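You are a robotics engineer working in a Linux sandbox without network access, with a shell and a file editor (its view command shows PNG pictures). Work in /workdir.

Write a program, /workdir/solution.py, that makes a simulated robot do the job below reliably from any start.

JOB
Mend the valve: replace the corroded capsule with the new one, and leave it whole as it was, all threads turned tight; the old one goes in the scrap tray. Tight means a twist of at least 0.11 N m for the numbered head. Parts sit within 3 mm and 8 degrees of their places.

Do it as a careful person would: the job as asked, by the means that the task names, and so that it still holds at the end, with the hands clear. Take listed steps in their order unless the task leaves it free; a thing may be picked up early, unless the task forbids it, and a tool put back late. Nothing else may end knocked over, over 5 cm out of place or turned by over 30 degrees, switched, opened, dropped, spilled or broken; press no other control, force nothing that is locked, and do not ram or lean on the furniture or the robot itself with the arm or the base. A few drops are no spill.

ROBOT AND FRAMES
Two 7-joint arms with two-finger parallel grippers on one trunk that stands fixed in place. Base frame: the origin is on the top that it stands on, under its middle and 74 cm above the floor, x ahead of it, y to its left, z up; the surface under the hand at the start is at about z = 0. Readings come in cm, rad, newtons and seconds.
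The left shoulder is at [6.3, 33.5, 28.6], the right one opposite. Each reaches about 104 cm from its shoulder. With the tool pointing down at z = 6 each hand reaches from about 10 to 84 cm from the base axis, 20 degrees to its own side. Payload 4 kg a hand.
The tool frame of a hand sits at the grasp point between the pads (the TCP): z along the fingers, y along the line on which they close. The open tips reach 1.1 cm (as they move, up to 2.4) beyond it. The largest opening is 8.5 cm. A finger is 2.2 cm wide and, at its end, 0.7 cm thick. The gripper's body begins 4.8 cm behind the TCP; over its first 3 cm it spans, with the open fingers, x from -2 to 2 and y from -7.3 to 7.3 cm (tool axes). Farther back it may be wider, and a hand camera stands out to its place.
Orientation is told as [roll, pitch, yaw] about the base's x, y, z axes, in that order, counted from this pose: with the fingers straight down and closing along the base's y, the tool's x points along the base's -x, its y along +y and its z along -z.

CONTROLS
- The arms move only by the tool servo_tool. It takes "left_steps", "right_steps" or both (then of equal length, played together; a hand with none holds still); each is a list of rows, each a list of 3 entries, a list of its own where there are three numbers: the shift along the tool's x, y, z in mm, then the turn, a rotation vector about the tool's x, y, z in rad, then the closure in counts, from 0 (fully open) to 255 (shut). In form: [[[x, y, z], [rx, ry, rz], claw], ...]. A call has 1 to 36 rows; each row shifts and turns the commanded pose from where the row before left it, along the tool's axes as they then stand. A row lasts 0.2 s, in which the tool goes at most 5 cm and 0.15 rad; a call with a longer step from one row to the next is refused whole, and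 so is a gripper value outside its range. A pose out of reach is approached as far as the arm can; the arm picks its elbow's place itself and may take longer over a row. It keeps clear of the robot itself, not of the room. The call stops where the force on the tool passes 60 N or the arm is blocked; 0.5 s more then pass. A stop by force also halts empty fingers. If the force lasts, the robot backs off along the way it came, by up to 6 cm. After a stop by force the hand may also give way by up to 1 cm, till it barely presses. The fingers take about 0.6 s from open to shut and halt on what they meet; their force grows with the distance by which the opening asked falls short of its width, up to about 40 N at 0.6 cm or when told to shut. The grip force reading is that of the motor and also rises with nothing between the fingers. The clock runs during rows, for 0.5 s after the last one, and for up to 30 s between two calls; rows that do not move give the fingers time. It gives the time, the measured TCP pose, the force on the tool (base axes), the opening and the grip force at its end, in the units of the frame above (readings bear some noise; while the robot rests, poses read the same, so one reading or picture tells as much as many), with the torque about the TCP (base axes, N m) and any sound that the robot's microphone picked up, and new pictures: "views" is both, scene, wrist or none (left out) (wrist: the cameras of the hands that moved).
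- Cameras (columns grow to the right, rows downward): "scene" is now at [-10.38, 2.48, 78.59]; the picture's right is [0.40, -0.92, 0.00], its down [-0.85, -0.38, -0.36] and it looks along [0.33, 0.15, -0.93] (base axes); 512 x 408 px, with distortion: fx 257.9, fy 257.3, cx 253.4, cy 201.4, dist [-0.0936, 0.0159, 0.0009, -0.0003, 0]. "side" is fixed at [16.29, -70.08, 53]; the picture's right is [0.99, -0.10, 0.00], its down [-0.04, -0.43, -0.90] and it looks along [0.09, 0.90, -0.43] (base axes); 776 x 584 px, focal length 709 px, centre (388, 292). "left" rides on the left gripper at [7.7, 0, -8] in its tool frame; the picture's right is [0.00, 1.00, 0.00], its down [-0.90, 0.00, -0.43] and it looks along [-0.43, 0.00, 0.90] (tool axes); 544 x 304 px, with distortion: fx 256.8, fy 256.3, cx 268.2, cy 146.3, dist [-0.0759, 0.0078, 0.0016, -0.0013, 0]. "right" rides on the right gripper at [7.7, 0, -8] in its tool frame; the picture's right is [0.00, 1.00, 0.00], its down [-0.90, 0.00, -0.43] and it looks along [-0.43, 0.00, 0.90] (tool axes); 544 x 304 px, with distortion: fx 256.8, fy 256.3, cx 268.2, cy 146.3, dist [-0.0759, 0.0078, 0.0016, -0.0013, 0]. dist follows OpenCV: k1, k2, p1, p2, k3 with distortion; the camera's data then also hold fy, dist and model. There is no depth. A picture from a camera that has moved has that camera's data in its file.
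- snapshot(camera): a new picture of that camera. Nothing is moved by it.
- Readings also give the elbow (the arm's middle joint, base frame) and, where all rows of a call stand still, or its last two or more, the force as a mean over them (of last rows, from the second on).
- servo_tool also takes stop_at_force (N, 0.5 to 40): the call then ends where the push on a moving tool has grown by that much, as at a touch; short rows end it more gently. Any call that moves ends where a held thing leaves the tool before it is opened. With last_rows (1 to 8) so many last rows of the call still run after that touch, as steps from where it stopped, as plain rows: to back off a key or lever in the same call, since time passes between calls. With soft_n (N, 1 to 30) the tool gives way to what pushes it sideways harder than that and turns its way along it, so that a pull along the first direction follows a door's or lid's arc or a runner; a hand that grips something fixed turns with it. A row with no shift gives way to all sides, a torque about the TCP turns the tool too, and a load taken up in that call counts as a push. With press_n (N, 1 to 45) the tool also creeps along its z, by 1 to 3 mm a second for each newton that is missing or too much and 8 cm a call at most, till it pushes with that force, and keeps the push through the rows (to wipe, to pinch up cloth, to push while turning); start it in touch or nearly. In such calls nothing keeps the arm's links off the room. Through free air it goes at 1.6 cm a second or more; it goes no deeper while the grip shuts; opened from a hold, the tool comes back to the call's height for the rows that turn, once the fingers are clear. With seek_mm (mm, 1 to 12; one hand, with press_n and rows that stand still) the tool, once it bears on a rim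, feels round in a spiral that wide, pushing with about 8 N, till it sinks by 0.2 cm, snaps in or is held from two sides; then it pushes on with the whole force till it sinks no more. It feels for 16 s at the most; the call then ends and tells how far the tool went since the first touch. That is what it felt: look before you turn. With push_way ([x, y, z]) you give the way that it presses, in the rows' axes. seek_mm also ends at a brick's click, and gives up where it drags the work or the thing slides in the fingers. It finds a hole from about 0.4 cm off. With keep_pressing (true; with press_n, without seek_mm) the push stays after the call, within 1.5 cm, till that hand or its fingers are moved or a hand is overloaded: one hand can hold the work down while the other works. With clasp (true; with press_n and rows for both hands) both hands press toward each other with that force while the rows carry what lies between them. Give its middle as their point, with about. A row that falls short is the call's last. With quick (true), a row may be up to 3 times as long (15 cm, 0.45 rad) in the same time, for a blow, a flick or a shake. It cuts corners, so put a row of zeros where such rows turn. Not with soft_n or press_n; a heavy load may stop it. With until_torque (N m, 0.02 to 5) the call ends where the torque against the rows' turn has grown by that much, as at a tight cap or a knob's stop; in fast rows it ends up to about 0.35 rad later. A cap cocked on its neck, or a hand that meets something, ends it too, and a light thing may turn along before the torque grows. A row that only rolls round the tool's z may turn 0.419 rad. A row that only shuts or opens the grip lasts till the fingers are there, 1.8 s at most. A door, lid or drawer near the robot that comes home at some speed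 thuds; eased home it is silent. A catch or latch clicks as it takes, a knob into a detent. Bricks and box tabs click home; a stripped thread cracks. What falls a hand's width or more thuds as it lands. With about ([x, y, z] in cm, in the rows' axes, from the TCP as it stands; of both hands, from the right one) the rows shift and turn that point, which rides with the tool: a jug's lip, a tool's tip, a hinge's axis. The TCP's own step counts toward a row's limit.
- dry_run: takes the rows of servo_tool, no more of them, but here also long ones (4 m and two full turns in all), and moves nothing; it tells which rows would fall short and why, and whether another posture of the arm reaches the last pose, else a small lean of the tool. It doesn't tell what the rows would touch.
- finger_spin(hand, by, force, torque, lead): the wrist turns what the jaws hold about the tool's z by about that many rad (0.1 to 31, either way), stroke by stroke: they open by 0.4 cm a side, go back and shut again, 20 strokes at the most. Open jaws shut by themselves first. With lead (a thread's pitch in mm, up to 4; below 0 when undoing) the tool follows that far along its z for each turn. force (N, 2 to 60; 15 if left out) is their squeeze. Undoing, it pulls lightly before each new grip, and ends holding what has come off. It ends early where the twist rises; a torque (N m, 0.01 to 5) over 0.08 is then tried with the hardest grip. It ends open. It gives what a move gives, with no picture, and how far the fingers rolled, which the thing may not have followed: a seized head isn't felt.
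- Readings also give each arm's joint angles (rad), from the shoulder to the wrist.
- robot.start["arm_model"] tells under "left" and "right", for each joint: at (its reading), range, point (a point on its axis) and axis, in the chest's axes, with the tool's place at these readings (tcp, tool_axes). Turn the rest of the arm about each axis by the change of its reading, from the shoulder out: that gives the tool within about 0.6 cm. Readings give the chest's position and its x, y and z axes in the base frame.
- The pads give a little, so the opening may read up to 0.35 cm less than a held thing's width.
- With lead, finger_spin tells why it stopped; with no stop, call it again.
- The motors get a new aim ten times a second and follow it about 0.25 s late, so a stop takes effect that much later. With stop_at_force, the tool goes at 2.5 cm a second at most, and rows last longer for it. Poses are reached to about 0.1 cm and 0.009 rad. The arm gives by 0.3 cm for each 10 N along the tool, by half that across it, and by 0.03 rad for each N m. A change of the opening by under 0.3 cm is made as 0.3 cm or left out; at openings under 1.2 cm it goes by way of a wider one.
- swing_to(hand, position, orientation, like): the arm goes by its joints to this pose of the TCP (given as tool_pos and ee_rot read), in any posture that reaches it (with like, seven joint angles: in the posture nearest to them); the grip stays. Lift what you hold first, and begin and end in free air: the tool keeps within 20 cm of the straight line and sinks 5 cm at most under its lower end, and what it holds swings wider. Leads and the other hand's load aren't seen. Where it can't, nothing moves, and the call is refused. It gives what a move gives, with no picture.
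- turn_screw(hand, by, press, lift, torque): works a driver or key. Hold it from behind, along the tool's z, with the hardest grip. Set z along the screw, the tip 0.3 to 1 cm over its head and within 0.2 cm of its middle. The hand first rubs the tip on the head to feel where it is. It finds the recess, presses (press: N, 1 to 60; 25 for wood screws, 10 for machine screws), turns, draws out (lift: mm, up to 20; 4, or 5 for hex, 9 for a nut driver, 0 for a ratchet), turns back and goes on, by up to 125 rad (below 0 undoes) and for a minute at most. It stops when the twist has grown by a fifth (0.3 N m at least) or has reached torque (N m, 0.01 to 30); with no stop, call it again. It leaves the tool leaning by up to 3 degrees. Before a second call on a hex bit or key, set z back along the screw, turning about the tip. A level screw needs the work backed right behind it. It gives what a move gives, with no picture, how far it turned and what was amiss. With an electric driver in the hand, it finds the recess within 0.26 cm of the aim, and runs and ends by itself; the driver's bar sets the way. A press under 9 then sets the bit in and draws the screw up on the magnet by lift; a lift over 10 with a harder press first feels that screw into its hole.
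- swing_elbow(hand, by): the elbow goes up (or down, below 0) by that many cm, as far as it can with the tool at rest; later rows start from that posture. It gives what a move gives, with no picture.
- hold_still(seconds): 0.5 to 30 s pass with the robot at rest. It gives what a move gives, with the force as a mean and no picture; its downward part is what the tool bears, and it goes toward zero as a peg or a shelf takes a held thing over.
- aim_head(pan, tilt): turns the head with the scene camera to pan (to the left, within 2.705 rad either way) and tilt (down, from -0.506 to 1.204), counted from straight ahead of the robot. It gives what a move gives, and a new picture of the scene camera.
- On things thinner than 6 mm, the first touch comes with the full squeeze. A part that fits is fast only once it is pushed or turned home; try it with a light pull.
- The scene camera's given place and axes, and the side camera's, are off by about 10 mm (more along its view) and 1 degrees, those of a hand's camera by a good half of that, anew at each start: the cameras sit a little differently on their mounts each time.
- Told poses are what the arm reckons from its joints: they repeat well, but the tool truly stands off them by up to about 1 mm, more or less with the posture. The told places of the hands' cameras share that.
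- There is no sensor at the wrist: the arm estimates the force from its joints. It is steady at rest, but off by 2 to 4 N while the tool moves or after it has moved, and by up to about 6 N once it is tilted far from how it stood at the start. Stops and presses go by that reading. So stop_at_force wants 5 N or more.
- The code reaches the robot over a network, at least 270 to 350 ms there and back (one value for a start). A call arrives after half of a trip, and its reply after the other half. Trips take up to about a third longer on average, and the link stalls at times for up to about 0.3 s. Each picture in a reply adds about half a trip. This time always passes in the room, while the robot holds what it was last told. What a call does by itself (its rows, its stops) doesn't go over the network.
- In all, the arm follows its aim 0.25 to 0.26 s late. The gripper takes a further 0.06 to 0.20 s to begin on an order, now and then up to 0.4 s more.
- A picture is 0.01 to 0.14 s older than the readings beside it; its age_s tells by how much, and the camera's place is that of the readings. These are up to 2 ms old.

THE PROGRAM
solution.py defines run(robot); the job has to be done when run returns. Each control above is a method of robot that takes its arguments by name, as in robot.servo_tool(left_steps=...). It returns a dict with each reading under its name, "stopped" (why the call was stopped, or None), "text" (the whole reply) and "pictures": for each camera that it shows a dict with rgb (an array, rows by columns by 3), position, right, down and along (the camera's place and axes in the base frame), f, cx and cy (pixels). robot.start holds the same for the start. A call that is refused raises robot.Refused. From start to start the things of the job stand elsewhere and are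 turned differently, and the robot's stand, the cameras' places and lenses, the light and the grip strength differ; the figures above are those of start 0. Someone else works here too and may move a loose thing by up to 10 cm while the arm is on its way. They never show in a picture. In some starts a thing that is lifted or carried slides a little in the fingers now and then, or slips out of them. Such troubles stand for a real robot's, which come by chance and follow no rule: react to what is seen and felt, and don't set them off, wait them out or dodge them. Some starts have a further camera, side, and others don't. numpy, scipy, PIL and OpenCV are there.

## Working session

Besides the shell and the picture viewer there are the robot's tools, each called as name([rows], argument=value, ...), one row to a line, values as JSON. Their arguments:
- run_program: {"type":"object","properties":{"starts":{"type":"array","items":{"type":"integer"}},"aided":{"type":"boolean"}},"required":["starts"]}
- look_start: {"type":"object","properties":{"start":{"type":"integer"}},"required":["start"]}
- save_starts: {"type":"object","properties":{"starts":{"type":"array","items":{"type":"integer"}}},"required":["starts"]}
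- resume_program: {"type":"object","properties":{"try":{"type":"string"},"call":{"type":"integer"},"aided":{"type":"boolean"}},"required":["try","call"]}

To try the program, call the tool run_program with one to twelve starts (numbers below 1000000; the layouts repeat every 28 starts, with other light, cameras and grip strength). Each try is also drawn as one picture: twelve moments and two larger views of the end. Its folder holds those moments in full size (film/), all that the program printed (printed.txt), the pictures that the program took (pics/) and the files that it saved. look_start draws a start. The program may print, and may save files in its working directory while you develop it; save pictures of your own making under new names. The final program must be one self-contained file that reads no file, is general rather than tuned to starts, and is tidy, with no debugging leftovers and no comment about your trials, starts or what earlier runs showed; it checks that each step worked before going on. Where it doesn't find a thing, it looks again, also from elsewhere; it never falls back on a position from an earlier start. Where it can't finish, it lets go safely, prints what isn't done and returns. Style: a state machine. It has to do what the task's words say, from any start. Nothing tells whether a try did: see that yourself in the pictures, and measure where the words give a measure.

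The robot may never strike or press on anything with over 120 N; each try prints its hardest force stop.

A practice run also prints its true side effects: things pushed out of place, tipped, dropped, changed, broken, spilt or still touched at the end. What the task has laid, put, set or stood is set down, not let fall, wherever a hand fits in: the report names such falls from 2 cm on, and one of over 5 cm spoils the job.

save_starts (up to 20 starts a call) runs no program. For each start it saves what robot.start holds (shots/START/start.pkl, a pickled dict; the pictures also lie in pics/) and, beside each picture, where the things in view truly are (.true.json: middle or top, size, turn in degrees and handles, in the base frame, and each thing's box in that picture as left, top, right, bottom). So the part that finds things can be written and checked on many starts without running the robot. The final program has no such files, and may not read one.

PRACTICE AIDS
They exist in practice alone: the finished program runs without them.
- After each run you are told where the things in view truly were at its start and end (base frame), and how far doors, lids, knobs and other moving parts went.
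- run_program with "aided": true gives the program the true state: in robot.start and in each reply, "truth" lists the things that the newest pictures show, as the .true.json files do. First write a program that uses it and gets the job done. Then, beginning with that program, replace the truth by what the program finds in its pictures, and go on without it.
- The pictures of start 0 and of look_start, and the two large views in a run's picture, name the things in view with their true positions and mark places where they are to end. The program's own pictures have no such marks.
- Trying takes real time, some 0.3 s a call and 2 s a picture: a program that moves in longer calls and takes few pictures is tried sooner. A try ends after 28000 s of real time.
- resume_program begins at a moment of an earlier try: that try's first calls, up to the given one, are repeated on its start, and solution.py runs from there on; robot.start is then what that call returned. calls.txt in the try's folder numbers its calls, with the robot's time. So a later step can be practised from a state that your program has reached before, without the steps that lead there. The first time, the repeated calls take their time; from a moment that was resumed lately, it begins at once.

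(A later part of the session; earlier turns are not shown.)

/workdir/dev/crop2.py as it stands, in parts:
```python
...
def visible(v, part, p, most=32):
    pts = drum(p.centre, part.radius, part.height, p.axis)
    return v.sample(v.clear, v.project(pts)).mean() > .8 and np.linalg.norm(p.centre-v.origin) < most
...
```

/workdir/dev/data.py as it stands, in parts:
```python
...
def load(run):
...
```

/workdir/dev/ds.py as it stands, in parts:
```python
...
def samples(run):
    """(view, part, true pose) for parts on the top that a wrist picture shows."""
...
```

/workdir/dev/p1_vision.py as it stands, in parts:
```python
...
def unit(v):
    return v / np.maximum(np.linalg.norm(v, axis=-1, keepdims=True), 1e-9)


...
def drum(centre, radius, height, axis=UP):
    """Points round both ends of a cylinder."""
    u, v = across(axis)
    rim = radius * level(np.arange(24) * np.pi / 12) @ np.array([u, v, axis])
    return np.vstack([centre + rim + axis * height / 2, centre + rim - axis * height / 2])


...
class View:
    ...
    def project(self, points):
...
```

View /workdir/v/a.png

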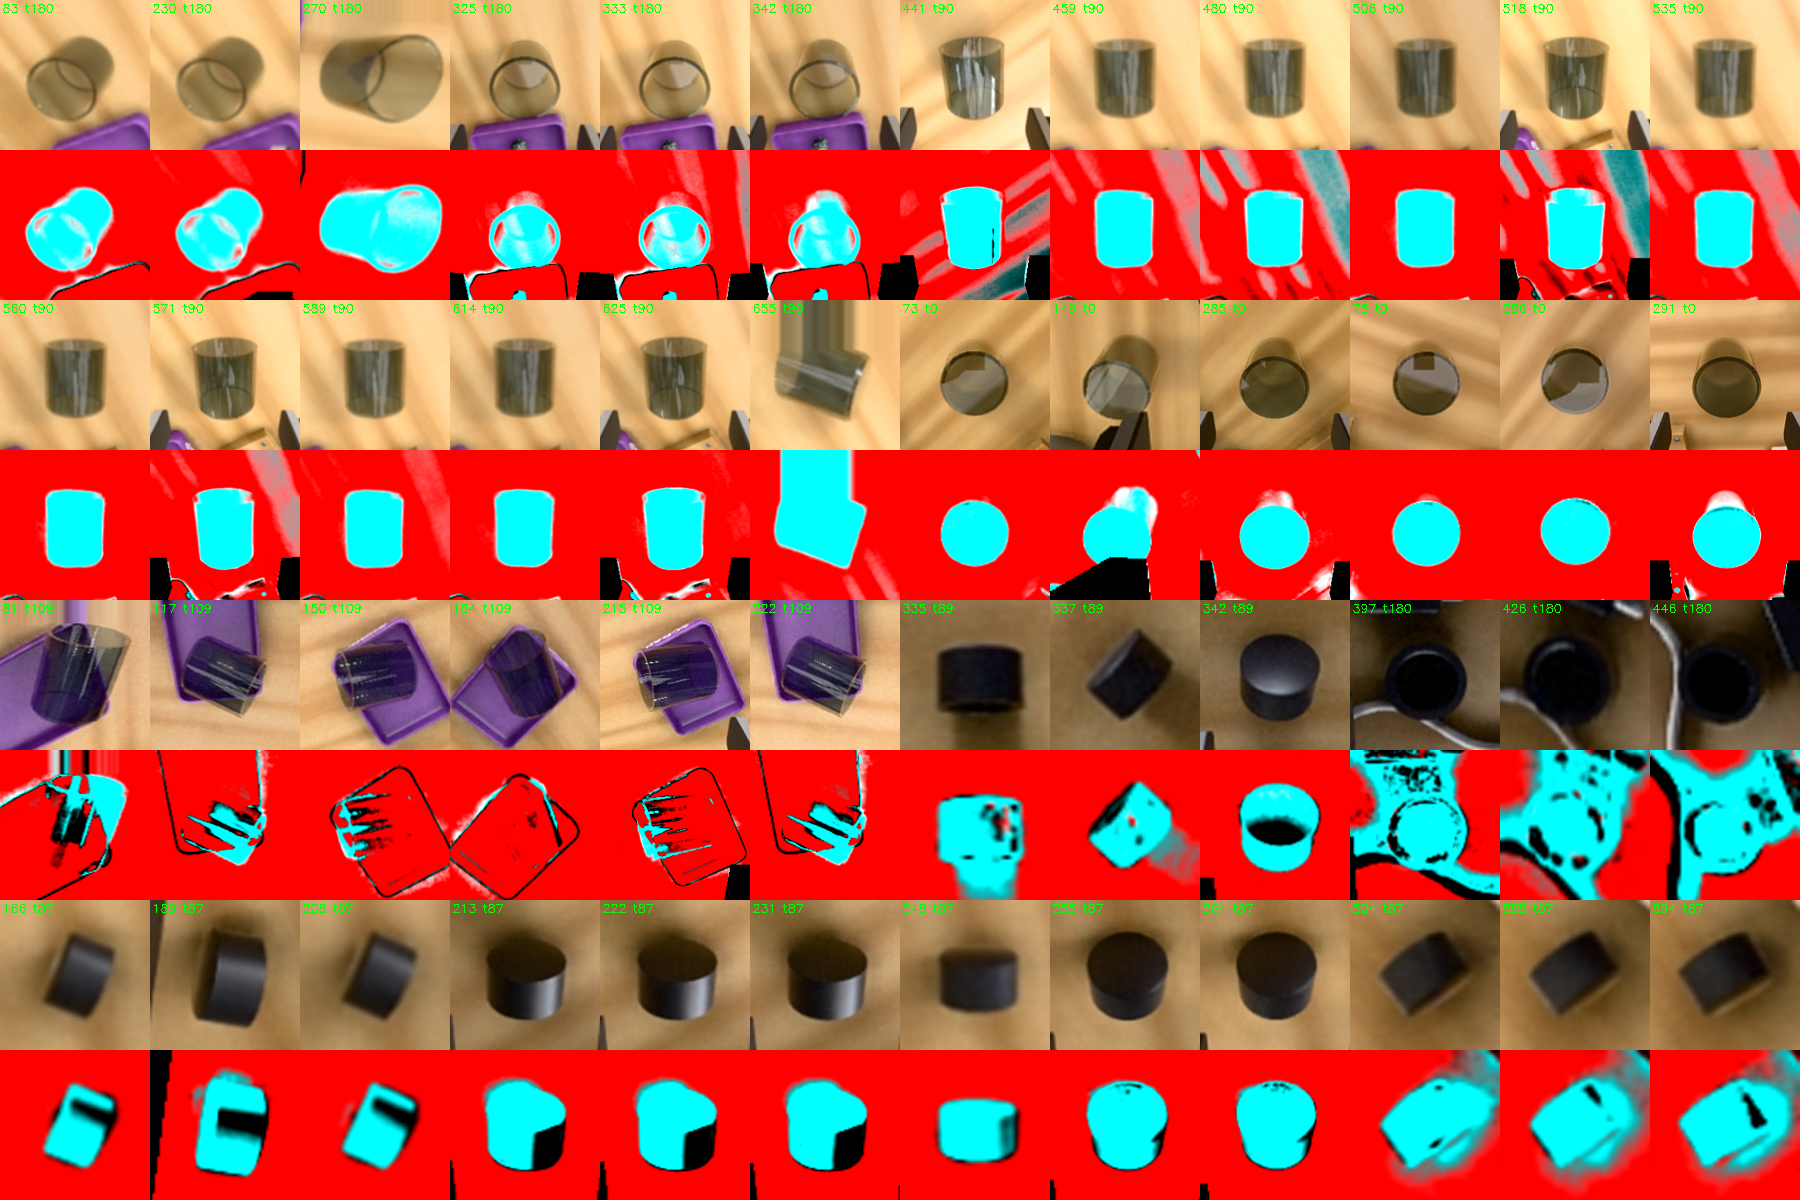

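```bash
cd /workdir/dev && cat > mkpix.py <<'E'
from crop2 import *
def feats(v):
    log = np.log(v.rgb + 4)
    colour = np.stack([log[..., 0] - log[..., 1], log[..., 1] - log[..., 2], log[..., 1]])
    wooden = (abs(colour[0] - 0.28) < 0.2) & (abs(colour[1] - 0.6) < 0.38) & (v.rgb[..., 0] > 100)
    wood = np.median(colour[:, wooden], 1) if wooden.any() else np.array([0.25, 0.45, 5.0])
    return np.moveaxis(colour - wood[:, None, None], 0, -1), wood
out = []
rng = np.random.default_rng(0)
for run in sorted(glob.glob('/workdir/runs/02[67]_*')):
    cnt = Counter()
    for v, part, p in samples(run):
        if not visible(v, part, p, 45): continue
        d = np.linalg.norm(np.cross(v.valve+[0, 0, 8]-v.origin, unit(p.centre-v.origin)))
        if d < 6: continue
        key = part, round(p.axis[2]), tuple(np.round(p.centre/3)); cnt[key] += 1
        if cnt[key] > 12: continue
        f, wood = feats(v)
        m = np.zeros(f.shape[:2], np.uint8)
        cv2.fillConvexPoly(m, cv2.convexHull(np.round(v.project(drum(p.centre, part.radius, part.height, p.axis))).astype(np.int32)), 1)
        s = 256/np.linalg.norm(p.centre-v.origin)
        din, dout = ndimage.distance_transform_edt(m), ndimage.distance_transform_edt(1-m)
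        a = f[(din > 1+.12*s) & (v.clear > 0)]; b = f[(dout > 1+.15*s) & (dout < 1+.8*s) & (v.clear > 0)]
        if len(a) > 10 and len(b) > 10: out.append((run[-11:], v.n, part.name, p.axis[2], wood, a[rng.integers(len(a), size=200)], b[rng.integers(len(b), size=200)]))
pickle.dump(out, open('pix.pkl', 'wb'))
E
python mkpix.py; cat > plot.py <<'E'
import pickle, numpy as np, cv2, sys
out = pickle.load(open('pix.pkl', 'rb'))
rows = []
for name in sys.argv[1:]:
    A = np.vstack([o[5] for o in out if o[2].startswith(name)]); B = np.vstack([o[6] for o in out if o[2].startswith(name)])
    ims = []
    for (i, ri), (j, rj) in (((1, (-1.5, 1)), (2, (-3.5, .8))), ((0, (-.8, 1)), (2, (-3.5, .8))), ((1, (-1.5, 1)), (0, (-.8, 1)))):
        H = [np.histogram2d(X[:, j], X[:, i], 250, [rj, ri])[0][::-1] for X in (A, B)]
        H = [np.clip(np.log1p(h)/np.log1p(h.max())*1.5, 0, 1) for h in H]
        im = cv2.resize((255*np.dstack([H[0], H[0], H[1]])).astype(np.uint8), (500, 500), interpolation=cv2.INTER_NEAREST)
        for x in np.arange(np.ceil(ri[0]*2)/2, ri[1], .5):
            u = int((x-ri[0])/(ri[1]-ri[0])*500); cv2.line(im, (u, 0), (u, 499), (70, 70, 70)); cv2.putText(im, f'{x}', (u, 495), 0, .4, (0, 255, 0))
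        for y in np.arange(np.ceil(rj[0]*2)/2, rj[1], .5):
            u = int(500-(y-rj[0])/(rj[1]-rj[0])*500); cv2.line(im, (0, u), (499, u), (70, 70, 70)); cv2.putText(im, f'{y}', (0, u), 0, .4, (0, 255, 0))
        cv2.putText(im, name+' x='+'ryl'[i]+' y='+'ryl'[j], (150, 15), 0, .5, (0, 255, 255)); ims.append(im)
    rows.append(np.hstack(ims))
cv2.imwrite('/workdir/v/a.png', np.vstack(rows))
E
python plot.py press tamper "new c"
```

```text
(no output)
```

View /workdir/v/a.png

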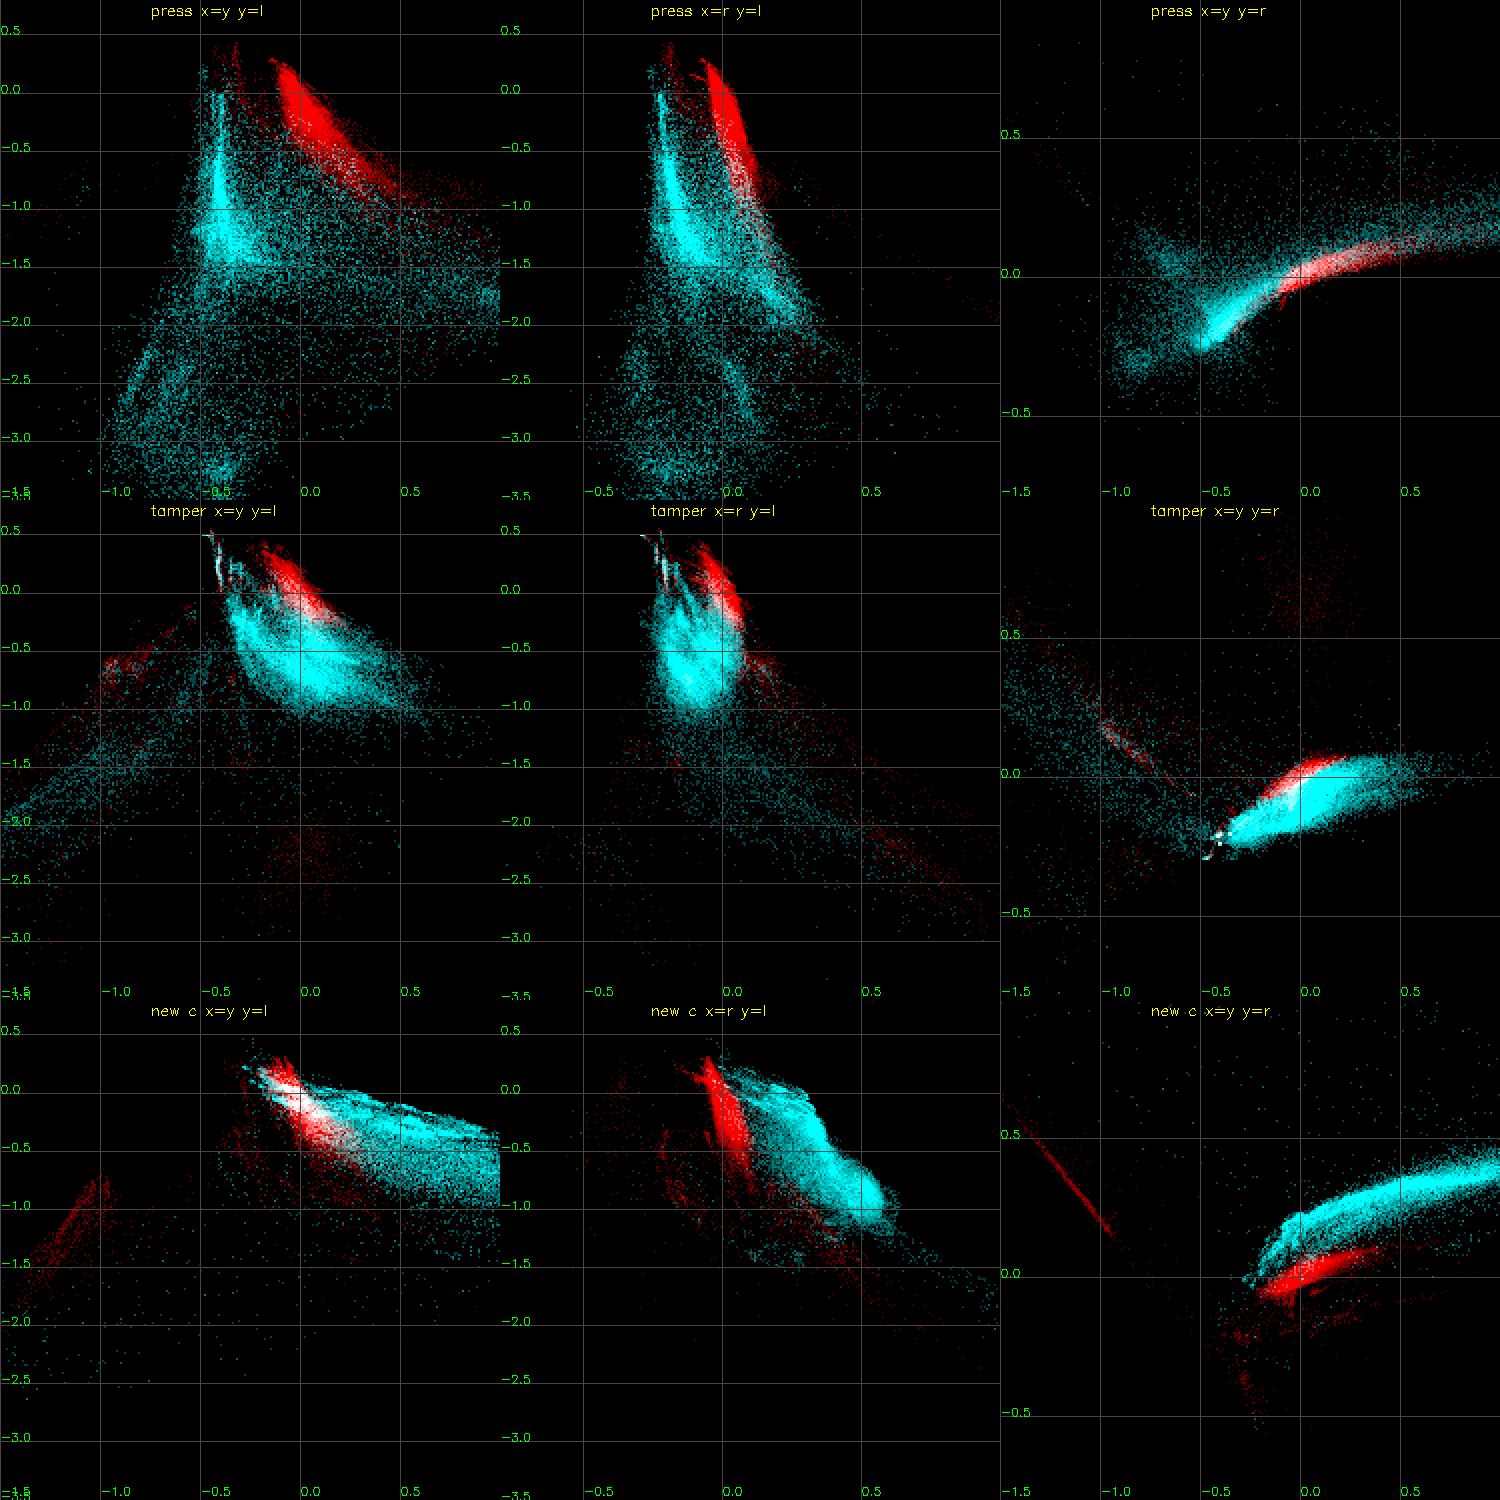

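```bash
cd /workdir && ls && ls dev && wc -l dev/p*.py && cat dev/p1_vision.py
```

```text
dev
final.py
pics
runs
shots
solution.py
start0
v
a1.py
col.pkl
crop.py
crop2.py
data.py
drop.py
ds.py
e1.py
e10.py
e2.py
e3.py
e4.py
e5.py
e6.py
e7.py
e8.py
e9.py
e_tol.py
ed.py
hook.py
lg.py
lib0.py
lib1.py
mk.sh
mkpix.py
mont.py
mounts.json
mounts_true.json
p1_vision.py
p2_arm.py
p3_space.py
p4_job.py
pix.pkl
plot.py
replay.py
spy.py
t_cal.py
t_cal2.py
t_col.py
t_det.py
t_fing.py
t_hand.py
t_map.py
t_map2.py
t_old.py
t_old2.py
t_on.py
t_res.py
t_scene.py
t_tray.py
t_tray2.py
t_true.py
t_wood.py
v0.py
  336 dev/p1_vision.py
  174 dev/p2_arm.py
  155 dev/p3_space.py
  570 dev/p4_job.py
   17 dev/plot.py
 1252 total
"""Replace the corroded capsule of the valve. Lengths are in cm and angles in rad, in the base frame."""
import copy
from collections import Counter
from contextlib import suppress
from dataclasses import dataclass
from enum import Enum, auto

import cv2
import numpy as np
from scipy import ndimage
from scipy.optimize import least_squares
from scipy.spatial.transform import Rotation

AHEAD, LEFT, UP = np.eye(3)


@dataclass(frozen=True)
class Part:
    name: str
    radius: float
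    height: float
    bevel: float    # chamfer round the top
    seat: float     # height of its foot when it is fitted to the valve
    rest: float     # height of its foot when it is only set on
    entry: float    # height below which its foot can meet the valve
    bare: float     # length above its foot that the fingers leave free
    tint: str


GUARD = Part("tamper guard", 2.8, 6.0, 0.2, 7.8, 8.1, 13.0, 2.6, "smoke")
HEAD = Part("numbered head", 2.35, 4.2, 0.25, 8.8, 9.7, 12.4, 1.2, "white")
CUP = Part("pressure cup", 1.4, 1.7, 0.05, 10.7, 10.7, 12.0, 0.2, "black")
OLD = Part("corroded capsule", 1.0, 3.2, 0.05, 8.8, 8.8, 10.2, 1.7, "green")
NEW = Part("new capsule", 1.0, 3.2, 0.05, 8.8, 8.8, 10.2, 1.7, "copper")
THREAD_LEAD = 0.3 / (2 * np.pi)
TRAY_SIDES, TRAY_RIM, TRAY_FLOOR = np.array([8.5, 11.0]), 2.2, 0.4


@dataclass
class Pose:
    """Middle of a part, and its axis from foot to top."""
    centre: np.ndarray
    axis: np.ndarray

    @property
    def lying(self):
        return bool(abs(self.axis[2]) < 0.5)


# ---------------------------------------------------------------- geometry

def unit(v):
    return v / np.maximum(np.linalg.norm(v, axis=-1, keepdims=True), 1e-9)


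def turn(vector):
    return Rotation.from_rotvec(vector).as_matrix()


def level(heading):
    return np.stack([np.cos(heading), np.sin(heading), np.zeros_like(heading)], -1)


def across(axis):
    """Two unit vectors square to the axis and to each other."""
    u = unit(np.cross(axis, [0.53, 0.81, 0.25]))
    return u, np.cross(axis, u)


def grid(*ranges):
    return np.stack(np.meshgrid(*ranges, indexing="ij"), -1).reshape(-1, len(ranges))


def drum(centre, radius, height, axis=UP):
    """Points round both ends of a cylinder."""
    u, v = across(axis)
    rim = radius * level(np.arange(24) * np.pi / 12) @ np.array([u, v, axis])
    return np.vstack([centre + rim + axis * height / 2, centre + rim - axis * height / 2])


def standing(part, spot, foot=0.0):
    return Pose(np.array([spot[0], spot[1], foot + part.height / 2]), UP)


def tip_length(width):
    """How far the finger tips reach beyond the TCP at this opening."""
    sine = 0.651 - (8.5 - width) / 11.43
    return 1.1 + 5.715 * (np.sqrt(1 - sine ** 2) - 0.759)


def ramp(x, zero, one):
    return np.clip((x - zero) / (one - zero), 0, 1).astype(np.float32)


# ---------------------------------------------------------------- pictures

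class View:
    """A picture with its camera, its colours sorted into tints, and a mask of what is hidden."""

    def __init__(self, picture, mount=np.zeros(6)):
        self.picture = picture
        self.rgb = cv2.GaussianBlur(np.asarray(picture["rgb"], np.float32)[..., :3], (0, 0), 0.7)
        self.clear = np.ones(self.rgb.shape[:2], np.float32)
        self.focal = np.array([picture["f"], picture.get("fy", picture["f"])])
        self.remount(mount)
        self.tints = self.sort_colours()
        self.tints["ground"] = np.maximum(self.tints["wood"], self.tints["purple"])

    def remount(self, mount):
        """Correct the told camera by a shift and a turn in its own axes."""
        told = self.picture
        axes = np.array([told["right"], told["down"], told["along"]], float)
        self.origin = np.array(told["position"], float) + mount[:3] @ axes
        self.axes = turn(mount[3:6]) @ axes

    def sort_colours(self):
        """Membership from 0 to 1 in each tint, judged against the colour of the wooden top."""
        log = np.log(self.rgb + 4)
        colour = np.stack([log[..., 0] - log[..., 1], log[..., 1] - log[..., 2], log[..., 1]])
        wooden = (abs(colour[0] - 0.28) < 0.2) & (abs(colour[1] - 0.6) < 0.38) & (self.rgb[..., 0] > 100)
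        wood = np.median(colour[:, wooden], 1) if wooden.any() else np.array([0.25, 0.45, 5.0])
        red, yellow, light = colour - wood[:, None, None]
        rust = red + 0.15 * np.clip(light, -0.7, 1)
        pale = ramp(yellow, -0.14, -0.24) * ramp(yellow, -0.8, -0.65)
        white = pale * ramp(red, -0.04, -0.1) * ramp(red, -0.42, -0.34) * ramp(light, -0.55, -0.2)
        return {
            "wood": ramp(abs(rust), 0.11, 0.06) * ramp(yellow, -0.26, -0.16)
            * ramp(yellow + 0.6 * light, 0.45, 0.25) * ramp(light, -0.85, -0.6),
            "copper": ramp(rust, 0.11, 0.2) * ramp(yellow, -0.2, 0.0),
            "purple": ramp(yellow, -0.6, -0.8) * ramp(red, -0.1, 0.05),
            "white": np.maximum(white, ndimage.binary_erosion(ndimage.binary_fill_holes(white > 0.4))),
            "black": ramp(light, -0.55, -0.95) * ramp(red, 0.34, 0.24) * ramp(yellow, -0.85, -0.7),
            "smoke": np.maximum(ramp(rust, -0.03, -0.08), ramp(light, -0.3, -0.55) * ramp(rust, 0.07, 0.02))
            * ramp(light, 0.25, 0.05) * ramp(light, -1.7, -1.3) * ramp(yellow, -0.8, -0.6),
            "green": ramp(cv2.GaussianBlur(red, (0, 0), 1.0), -0.15, -0.25) * ramp(yellow, -0.7, -0.5),
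        }

    def project(self, points):
        local = (np.asarray(points, float) - self.origin) @ self.axes.T
        x, y = (np.clip(local[..., i] / np.maximum(local[..., 2], 1e-3), -2, 2) for i in (0, 1))
        k1, k2, p1, p2, k3 = self.picture.get("dist", np.zeros(5))
        r2 = x * x + y * y
        gain = 1 + r2 * (k1 + r2 * (k2 + r2 * k3))
        bent = np.stack([x * gain + 2 * p1 * x * y + p2 * (r2 + 2 * x * x),
                         y * gain + 2 * p2 * x * y + p1 * (r2 + 2 * y * y)], -1)
        return bent * self.focal + [self.picture["cx"], self.picture["cy"]]

    @staticmethod
    def sample(image, pixels):
        """Values of the image at the pixels; zero outside it."""
        flat = pixels.reshape(-1, 2).astype(np.float32)
        padded = np.resize(flat, (len(flat) // 1024 + 1, 1024, 2))
        values = cv2.remap(image, padded, None, cv2.INTER_LINEAR)
        return values.reshape(-1, *image.shape[2:])[:len(flat)].reshape(pixels.shape[:-1] + image.shape[2:])

    def share(self, tint, points):
        """How much of the tint shows at the points in sight, and how many of them are in sight."""
        pixels = self.project(points)
        clear = self.sample(self.clear, pixels)
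        return (self.sample(self.tints[tint], pixels) * clear).sum(-1) / np.maximum(clear.sum(-1), 1), clear.mean(-1)

    def without(self, things):
        """This view with convex things masked out, each given by the points that span it."""
        view = copy.copy(self)
        view.clear = self.clear.copy()
        for points in things:
            points = points[(points - self.origin) @ self.axes[2] > 0.3]
            if len(points) > 2:
                cv2.fillConvexPoly(view.clear, cv2.convexHull(np.round(self.project(points)).astype(np.int32)), 0)
        return view


def blob_scores(view, part, centres, axis):
    """For each centre, how well the part's tint fills its silhouette and gives way to the ground round it."""
    u, v = across(unit(centres - view.origin))
    ways = level(np.arange(16) * np.pi / 8)
    ways = ways[:, :1] * u[:, None] + ways[:, 1:2] * v[:, None]
    along = (ways @ axis)[..., None]
    rim = np.sign(along) * axis * part.height / 2 + part.radius * unit(ways - along * axis)
    rim, ways = (np.concatenate([a, (a + np.roll(a, 1, 1)) / 2], 1) for a in (rim, ways))
    inside, seen = view.share(part.tint, centres[:, None] + np.concatenate([0.4 * rim[:, :16], 0.82 * rim], 1))
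    outside, seen_round = view.share(part.tint, centres[:, None] + rim + (0.25 + 0.1 * part.radius) * ways)
    ground, _ = view.share("ground", centres[:, None] + rim + 0.9 * ways)
    return (inside - outside) * ramp(seen, 0.45, 0.7) * ramp(seen_round, 0.2, 0.4) * ramp(ground, 0.1, 0.4)


def best_blob(view, part, centres, axes):
    """The best of the given centres and axes, as (score, pose)."""
    blurred = cv2.blur(view.tints[part.tint] * view.clear, (5, 5))
    centres = centres[view.sample(blurred, view.project(centres)) > 0.3]
    best = 0.0, None
    for axis in axes if len(centres) else ():
        scores = blob_scores(view, part, centres, axis)
        if scores.max() > best[0]:
            best = scores.max(), Pose(centres[scores.argmax()], axis)
    return best


def outline(part, pose, eye):
    """Points of the part's silhouette, relative to its middle, with their outward normals."""
    axis = pose.axis
    height = (eye - pose.centre) @ axis
    u = eye - pose.centre - height * axis
    grazing = np.arccos(min(1.0, part.radius / max(np.linalg.norm(u), 1e-6)))
    u = unit(u)
    frame = np.array([u, np.cross(axis, u), axis])
    angles = (np.arange(48) - 23.5) * np.pi / 24
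    near = np.where((abs(angles) > grazing) == (height > 0), 1.0, -1.0)[:, None]
    radial = level(angles) @ frame
    sight = unit(pose.centre + part.radius * radial + near * axis * part.height / 2 - eye)
    normal = unit(np.cross(np.cross(axis, radial), sight))
    normal *= np.sign(np.sum(normal * (radial + near * axis), 1))[:, None]
    steep = (np.sum(normal * radial, 1) > normal @ axis)[:, None]
    inset = (near > 0) * part.bevel * np.where(steep, axis, radial)
    points = [part.radius * radial + near * axis * part.height / 2 - inset]
    normals = [normal]
    for side in level(np.array([-grazing, grazing])) @ frame if grazing > 0.3 else ():
        steps = np.linspace(-0.4, 0.4, 8)[:, None]
        points.append(part.radius * side + steps * part.height * axis)
        normals.append(np.tile(side, (8, 1)))
    return np.vstack(points), np.vstack(normals)


def find_edges(view, tint, points, normals, reach):
    """The edge of a tinted thing near each outline point: pixels, outward directions and weights."""
    pixels = view.project(points)
    sight = unit(points - view.origin)
    tangent = unit(view.project(points + 0.01 * np.cross(sight, normals)) - pixels)
    outward = tangent[:, ::-1] * [1, -1]
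    outward *= np.sign(np.sum(outward * (view.project(points + 0.01 * normals) - pixels), 1))[:, None]
    steps = np.arange(-reach - 2, reach + 2.1, 0.25)
    lines = pixels[:, None] + steps[:, None] * outward[:, None]
    colour, member, clear = (view.sample(a, lines) for a in (view.rgb, view.tints[tint], view.clear))
    slope = np.linalg.norm(colour[:, 10:-6] - colour[:, 6:-10], axis=-1)
    steps = steps[8:-8]
    belief = (slope * (0.1 + member[:, :-16]) * (1.1 - member[:, 16:]) * clear[:, :-16] * clear[:, 16:]
              * np.exp(-0.5 * (steps / reach) ** 2))
    mass = slope ** 3 * np.exp(-0.5 * (steps - steps[belief.argmax(1), None]) ** 2) + 1e-9
    offset = (mass * steps).sum(1) / mass.sum(1)
    return pixels + offset[:, None] * outward, outward, np.minimum(belief.max(1) / 10, 1)


def edge_errors(view, points, edges):
    pixels, outward, _ = edges
    return np.sum((view.project(points) - pixels) * outward, 1)


def softened(errors, weights):
    """Residuals for least squares in which a stray edge counts little."""
    return 0.5 * np.sign(errors) * np.sqrt(weights * np.log1p((errors / 0.7) ** 2))


def fit_pose(view, part, pose, shifts, turns=()):
    """Move the pose onto the edges in the picture. Each of the shifts and turns is one freedom,
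    as long as its likely error. Returns the share of the outline that fits, and the pose."""
    ways = np.zeros((len(shifts) + len(turns), 6))
    ways[:len(shifts), :3] = shifts
    ways[len(shifts):, 3:] = np.reshape(turns, (-1, 3))

    def moved(x):
        step = x @ ways
        return pose.centre + step[:3], turn(step[3:])

    x = np.zeros(len(ways))
    pixel = np.linalg.norm(pose.centre - view.origin) / view.focal[0]
    for reach in (max(3.0, 0.35 / pixel), max(2.0, 0.15 / pixel), 2.0):
        centre, spin = moved(x)
        points, normals = outline(part, Pose(centre, spin @ pose.axis), view.origin)
        edges = find_edges(view, part.tint, centre + points, normals, reach)
        body = points @ spin

        def errors(x):
            centre, spin = moved(x)
            return edge_errors(view, centre + body @ spin.T, edges)

        x = least_squares(lambda x: np.r_[softened(errors(x) * 2 / reach, edges[2]), x], x, ftol=1e-4).x
    centre, spin = moved(x)
    seen = view.sample(view.clear, edges[0]).sum()
    return np.sum(edges[2] * (abs(errors(x)) < 1.2)) / max(seen, 20), Pose(centre, spin @ pose.axis)


def hollow(view, part, face, axis):
    """Whether this end of the part shows a bore that is darker than its rim."""
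    rings = [view.project(drum(face, share * part.radius, 0, axis)) for share in (0.4, 0.88)]
    bore, rim = (np.median(view.sample(view.rgb, ring)) + 4 for ring in rings)
    return bore < 0.6 * rim


def find_guard(view, around, radius, step):
    """The fitted guard within a radius of a spot, as (score, pose)."""
    span = np.arange(-radius, radius, step)
    middle = standing(GUARD, around, GUARD.seat).centre
    return best_blob(view, GUARD, middle + grid(span, span, [-1.0, 0.0, 1.0]), [UP])


def find_tray(view):
    """The purple tray with its long side as the axis, or None unless it shows whole."""
    xs, ys = np.arange(-15, 60, 0.25), np.arange(-55, 55, 0.25)
    cells = grid(xs, ys, [1.6])
    purple = view.sample(view.tints["purple"] * view.clear, view.project(cells)) > 0.5
    labels = ndimage.label(purple.reshape(len(xs), -1))[0].ravel()
    for label in np.flatnonzero(np.bincount(labels)[1:] > 1000) + 1:
        middle, sides, angle = cv2.minAreaRect(cells[labels == label, :2].astype(np.float32))
        middle = np.r_[middle, 0.0]
        if np.allclose(sorted(sides), TRAY_SIDES, atol=1.2) and view.share("wood", drum(middle, 8.0, 0))[0] > 0.3:
            return Pose(middle, level(np.radians(angle + 90 * (sides[1] > sides[0]))))
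    return None


def calibrate(views, around):
    """The camera's mount error and the valve's axis, from views of the fitted guard.
    Returns them with the typical misfit in pixels."""
    guess = np.r_[np.zeros(6), around[:2], 0.0]
    doubt = np.array([0.6] * 3 + [0.01] * 3 + [5, 5, 0.5])
    poses = [find_guard(view, around, 3.0, 0.25)[1] for view in views]
    pairs = [(view, fit_pose(view, GUARD, pose, np.eye(3))[1]) for view, pose in zip(views, poses) if pose]
    x = guess
    for _ in range(3):
        sights = []
        for view, pose in pairs:
            points, normals = outline(GUARD, pose, view.origin)
            upper = points[:, 2] > -GUARD.height * 0.45
            edges = find_edges(view, GUARD.tint, pose.centre + points[upper], normals[upper], 2.0)
            sights.append((view, points[upper], edges))

        def errors(x):
            for view, points, edges in sights:
                view.remount(x[:6])
                yield edge_errors(view, standing(GUARD, x[6:8], GUARD.seat).centre + points, edges) - x[8]

        weights = np.concatenate([edges[2] for _, _, edges in sights])
        x = least_squares(lambda x: np.r_[softened(np.concatenate(list(errors(x))), weights), (x - guess) / doubt],
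                          x, x_scale=doubt).x
        misfit = np.median(abs(np.concatenate(list(errors(x)))))
        pairs = [(view, standing(GUARD, x[6:8], GUARD.seat)) for view, _ in pairs]
    return x[:6], np.r_[x[6:8], 0.0], misfit
```

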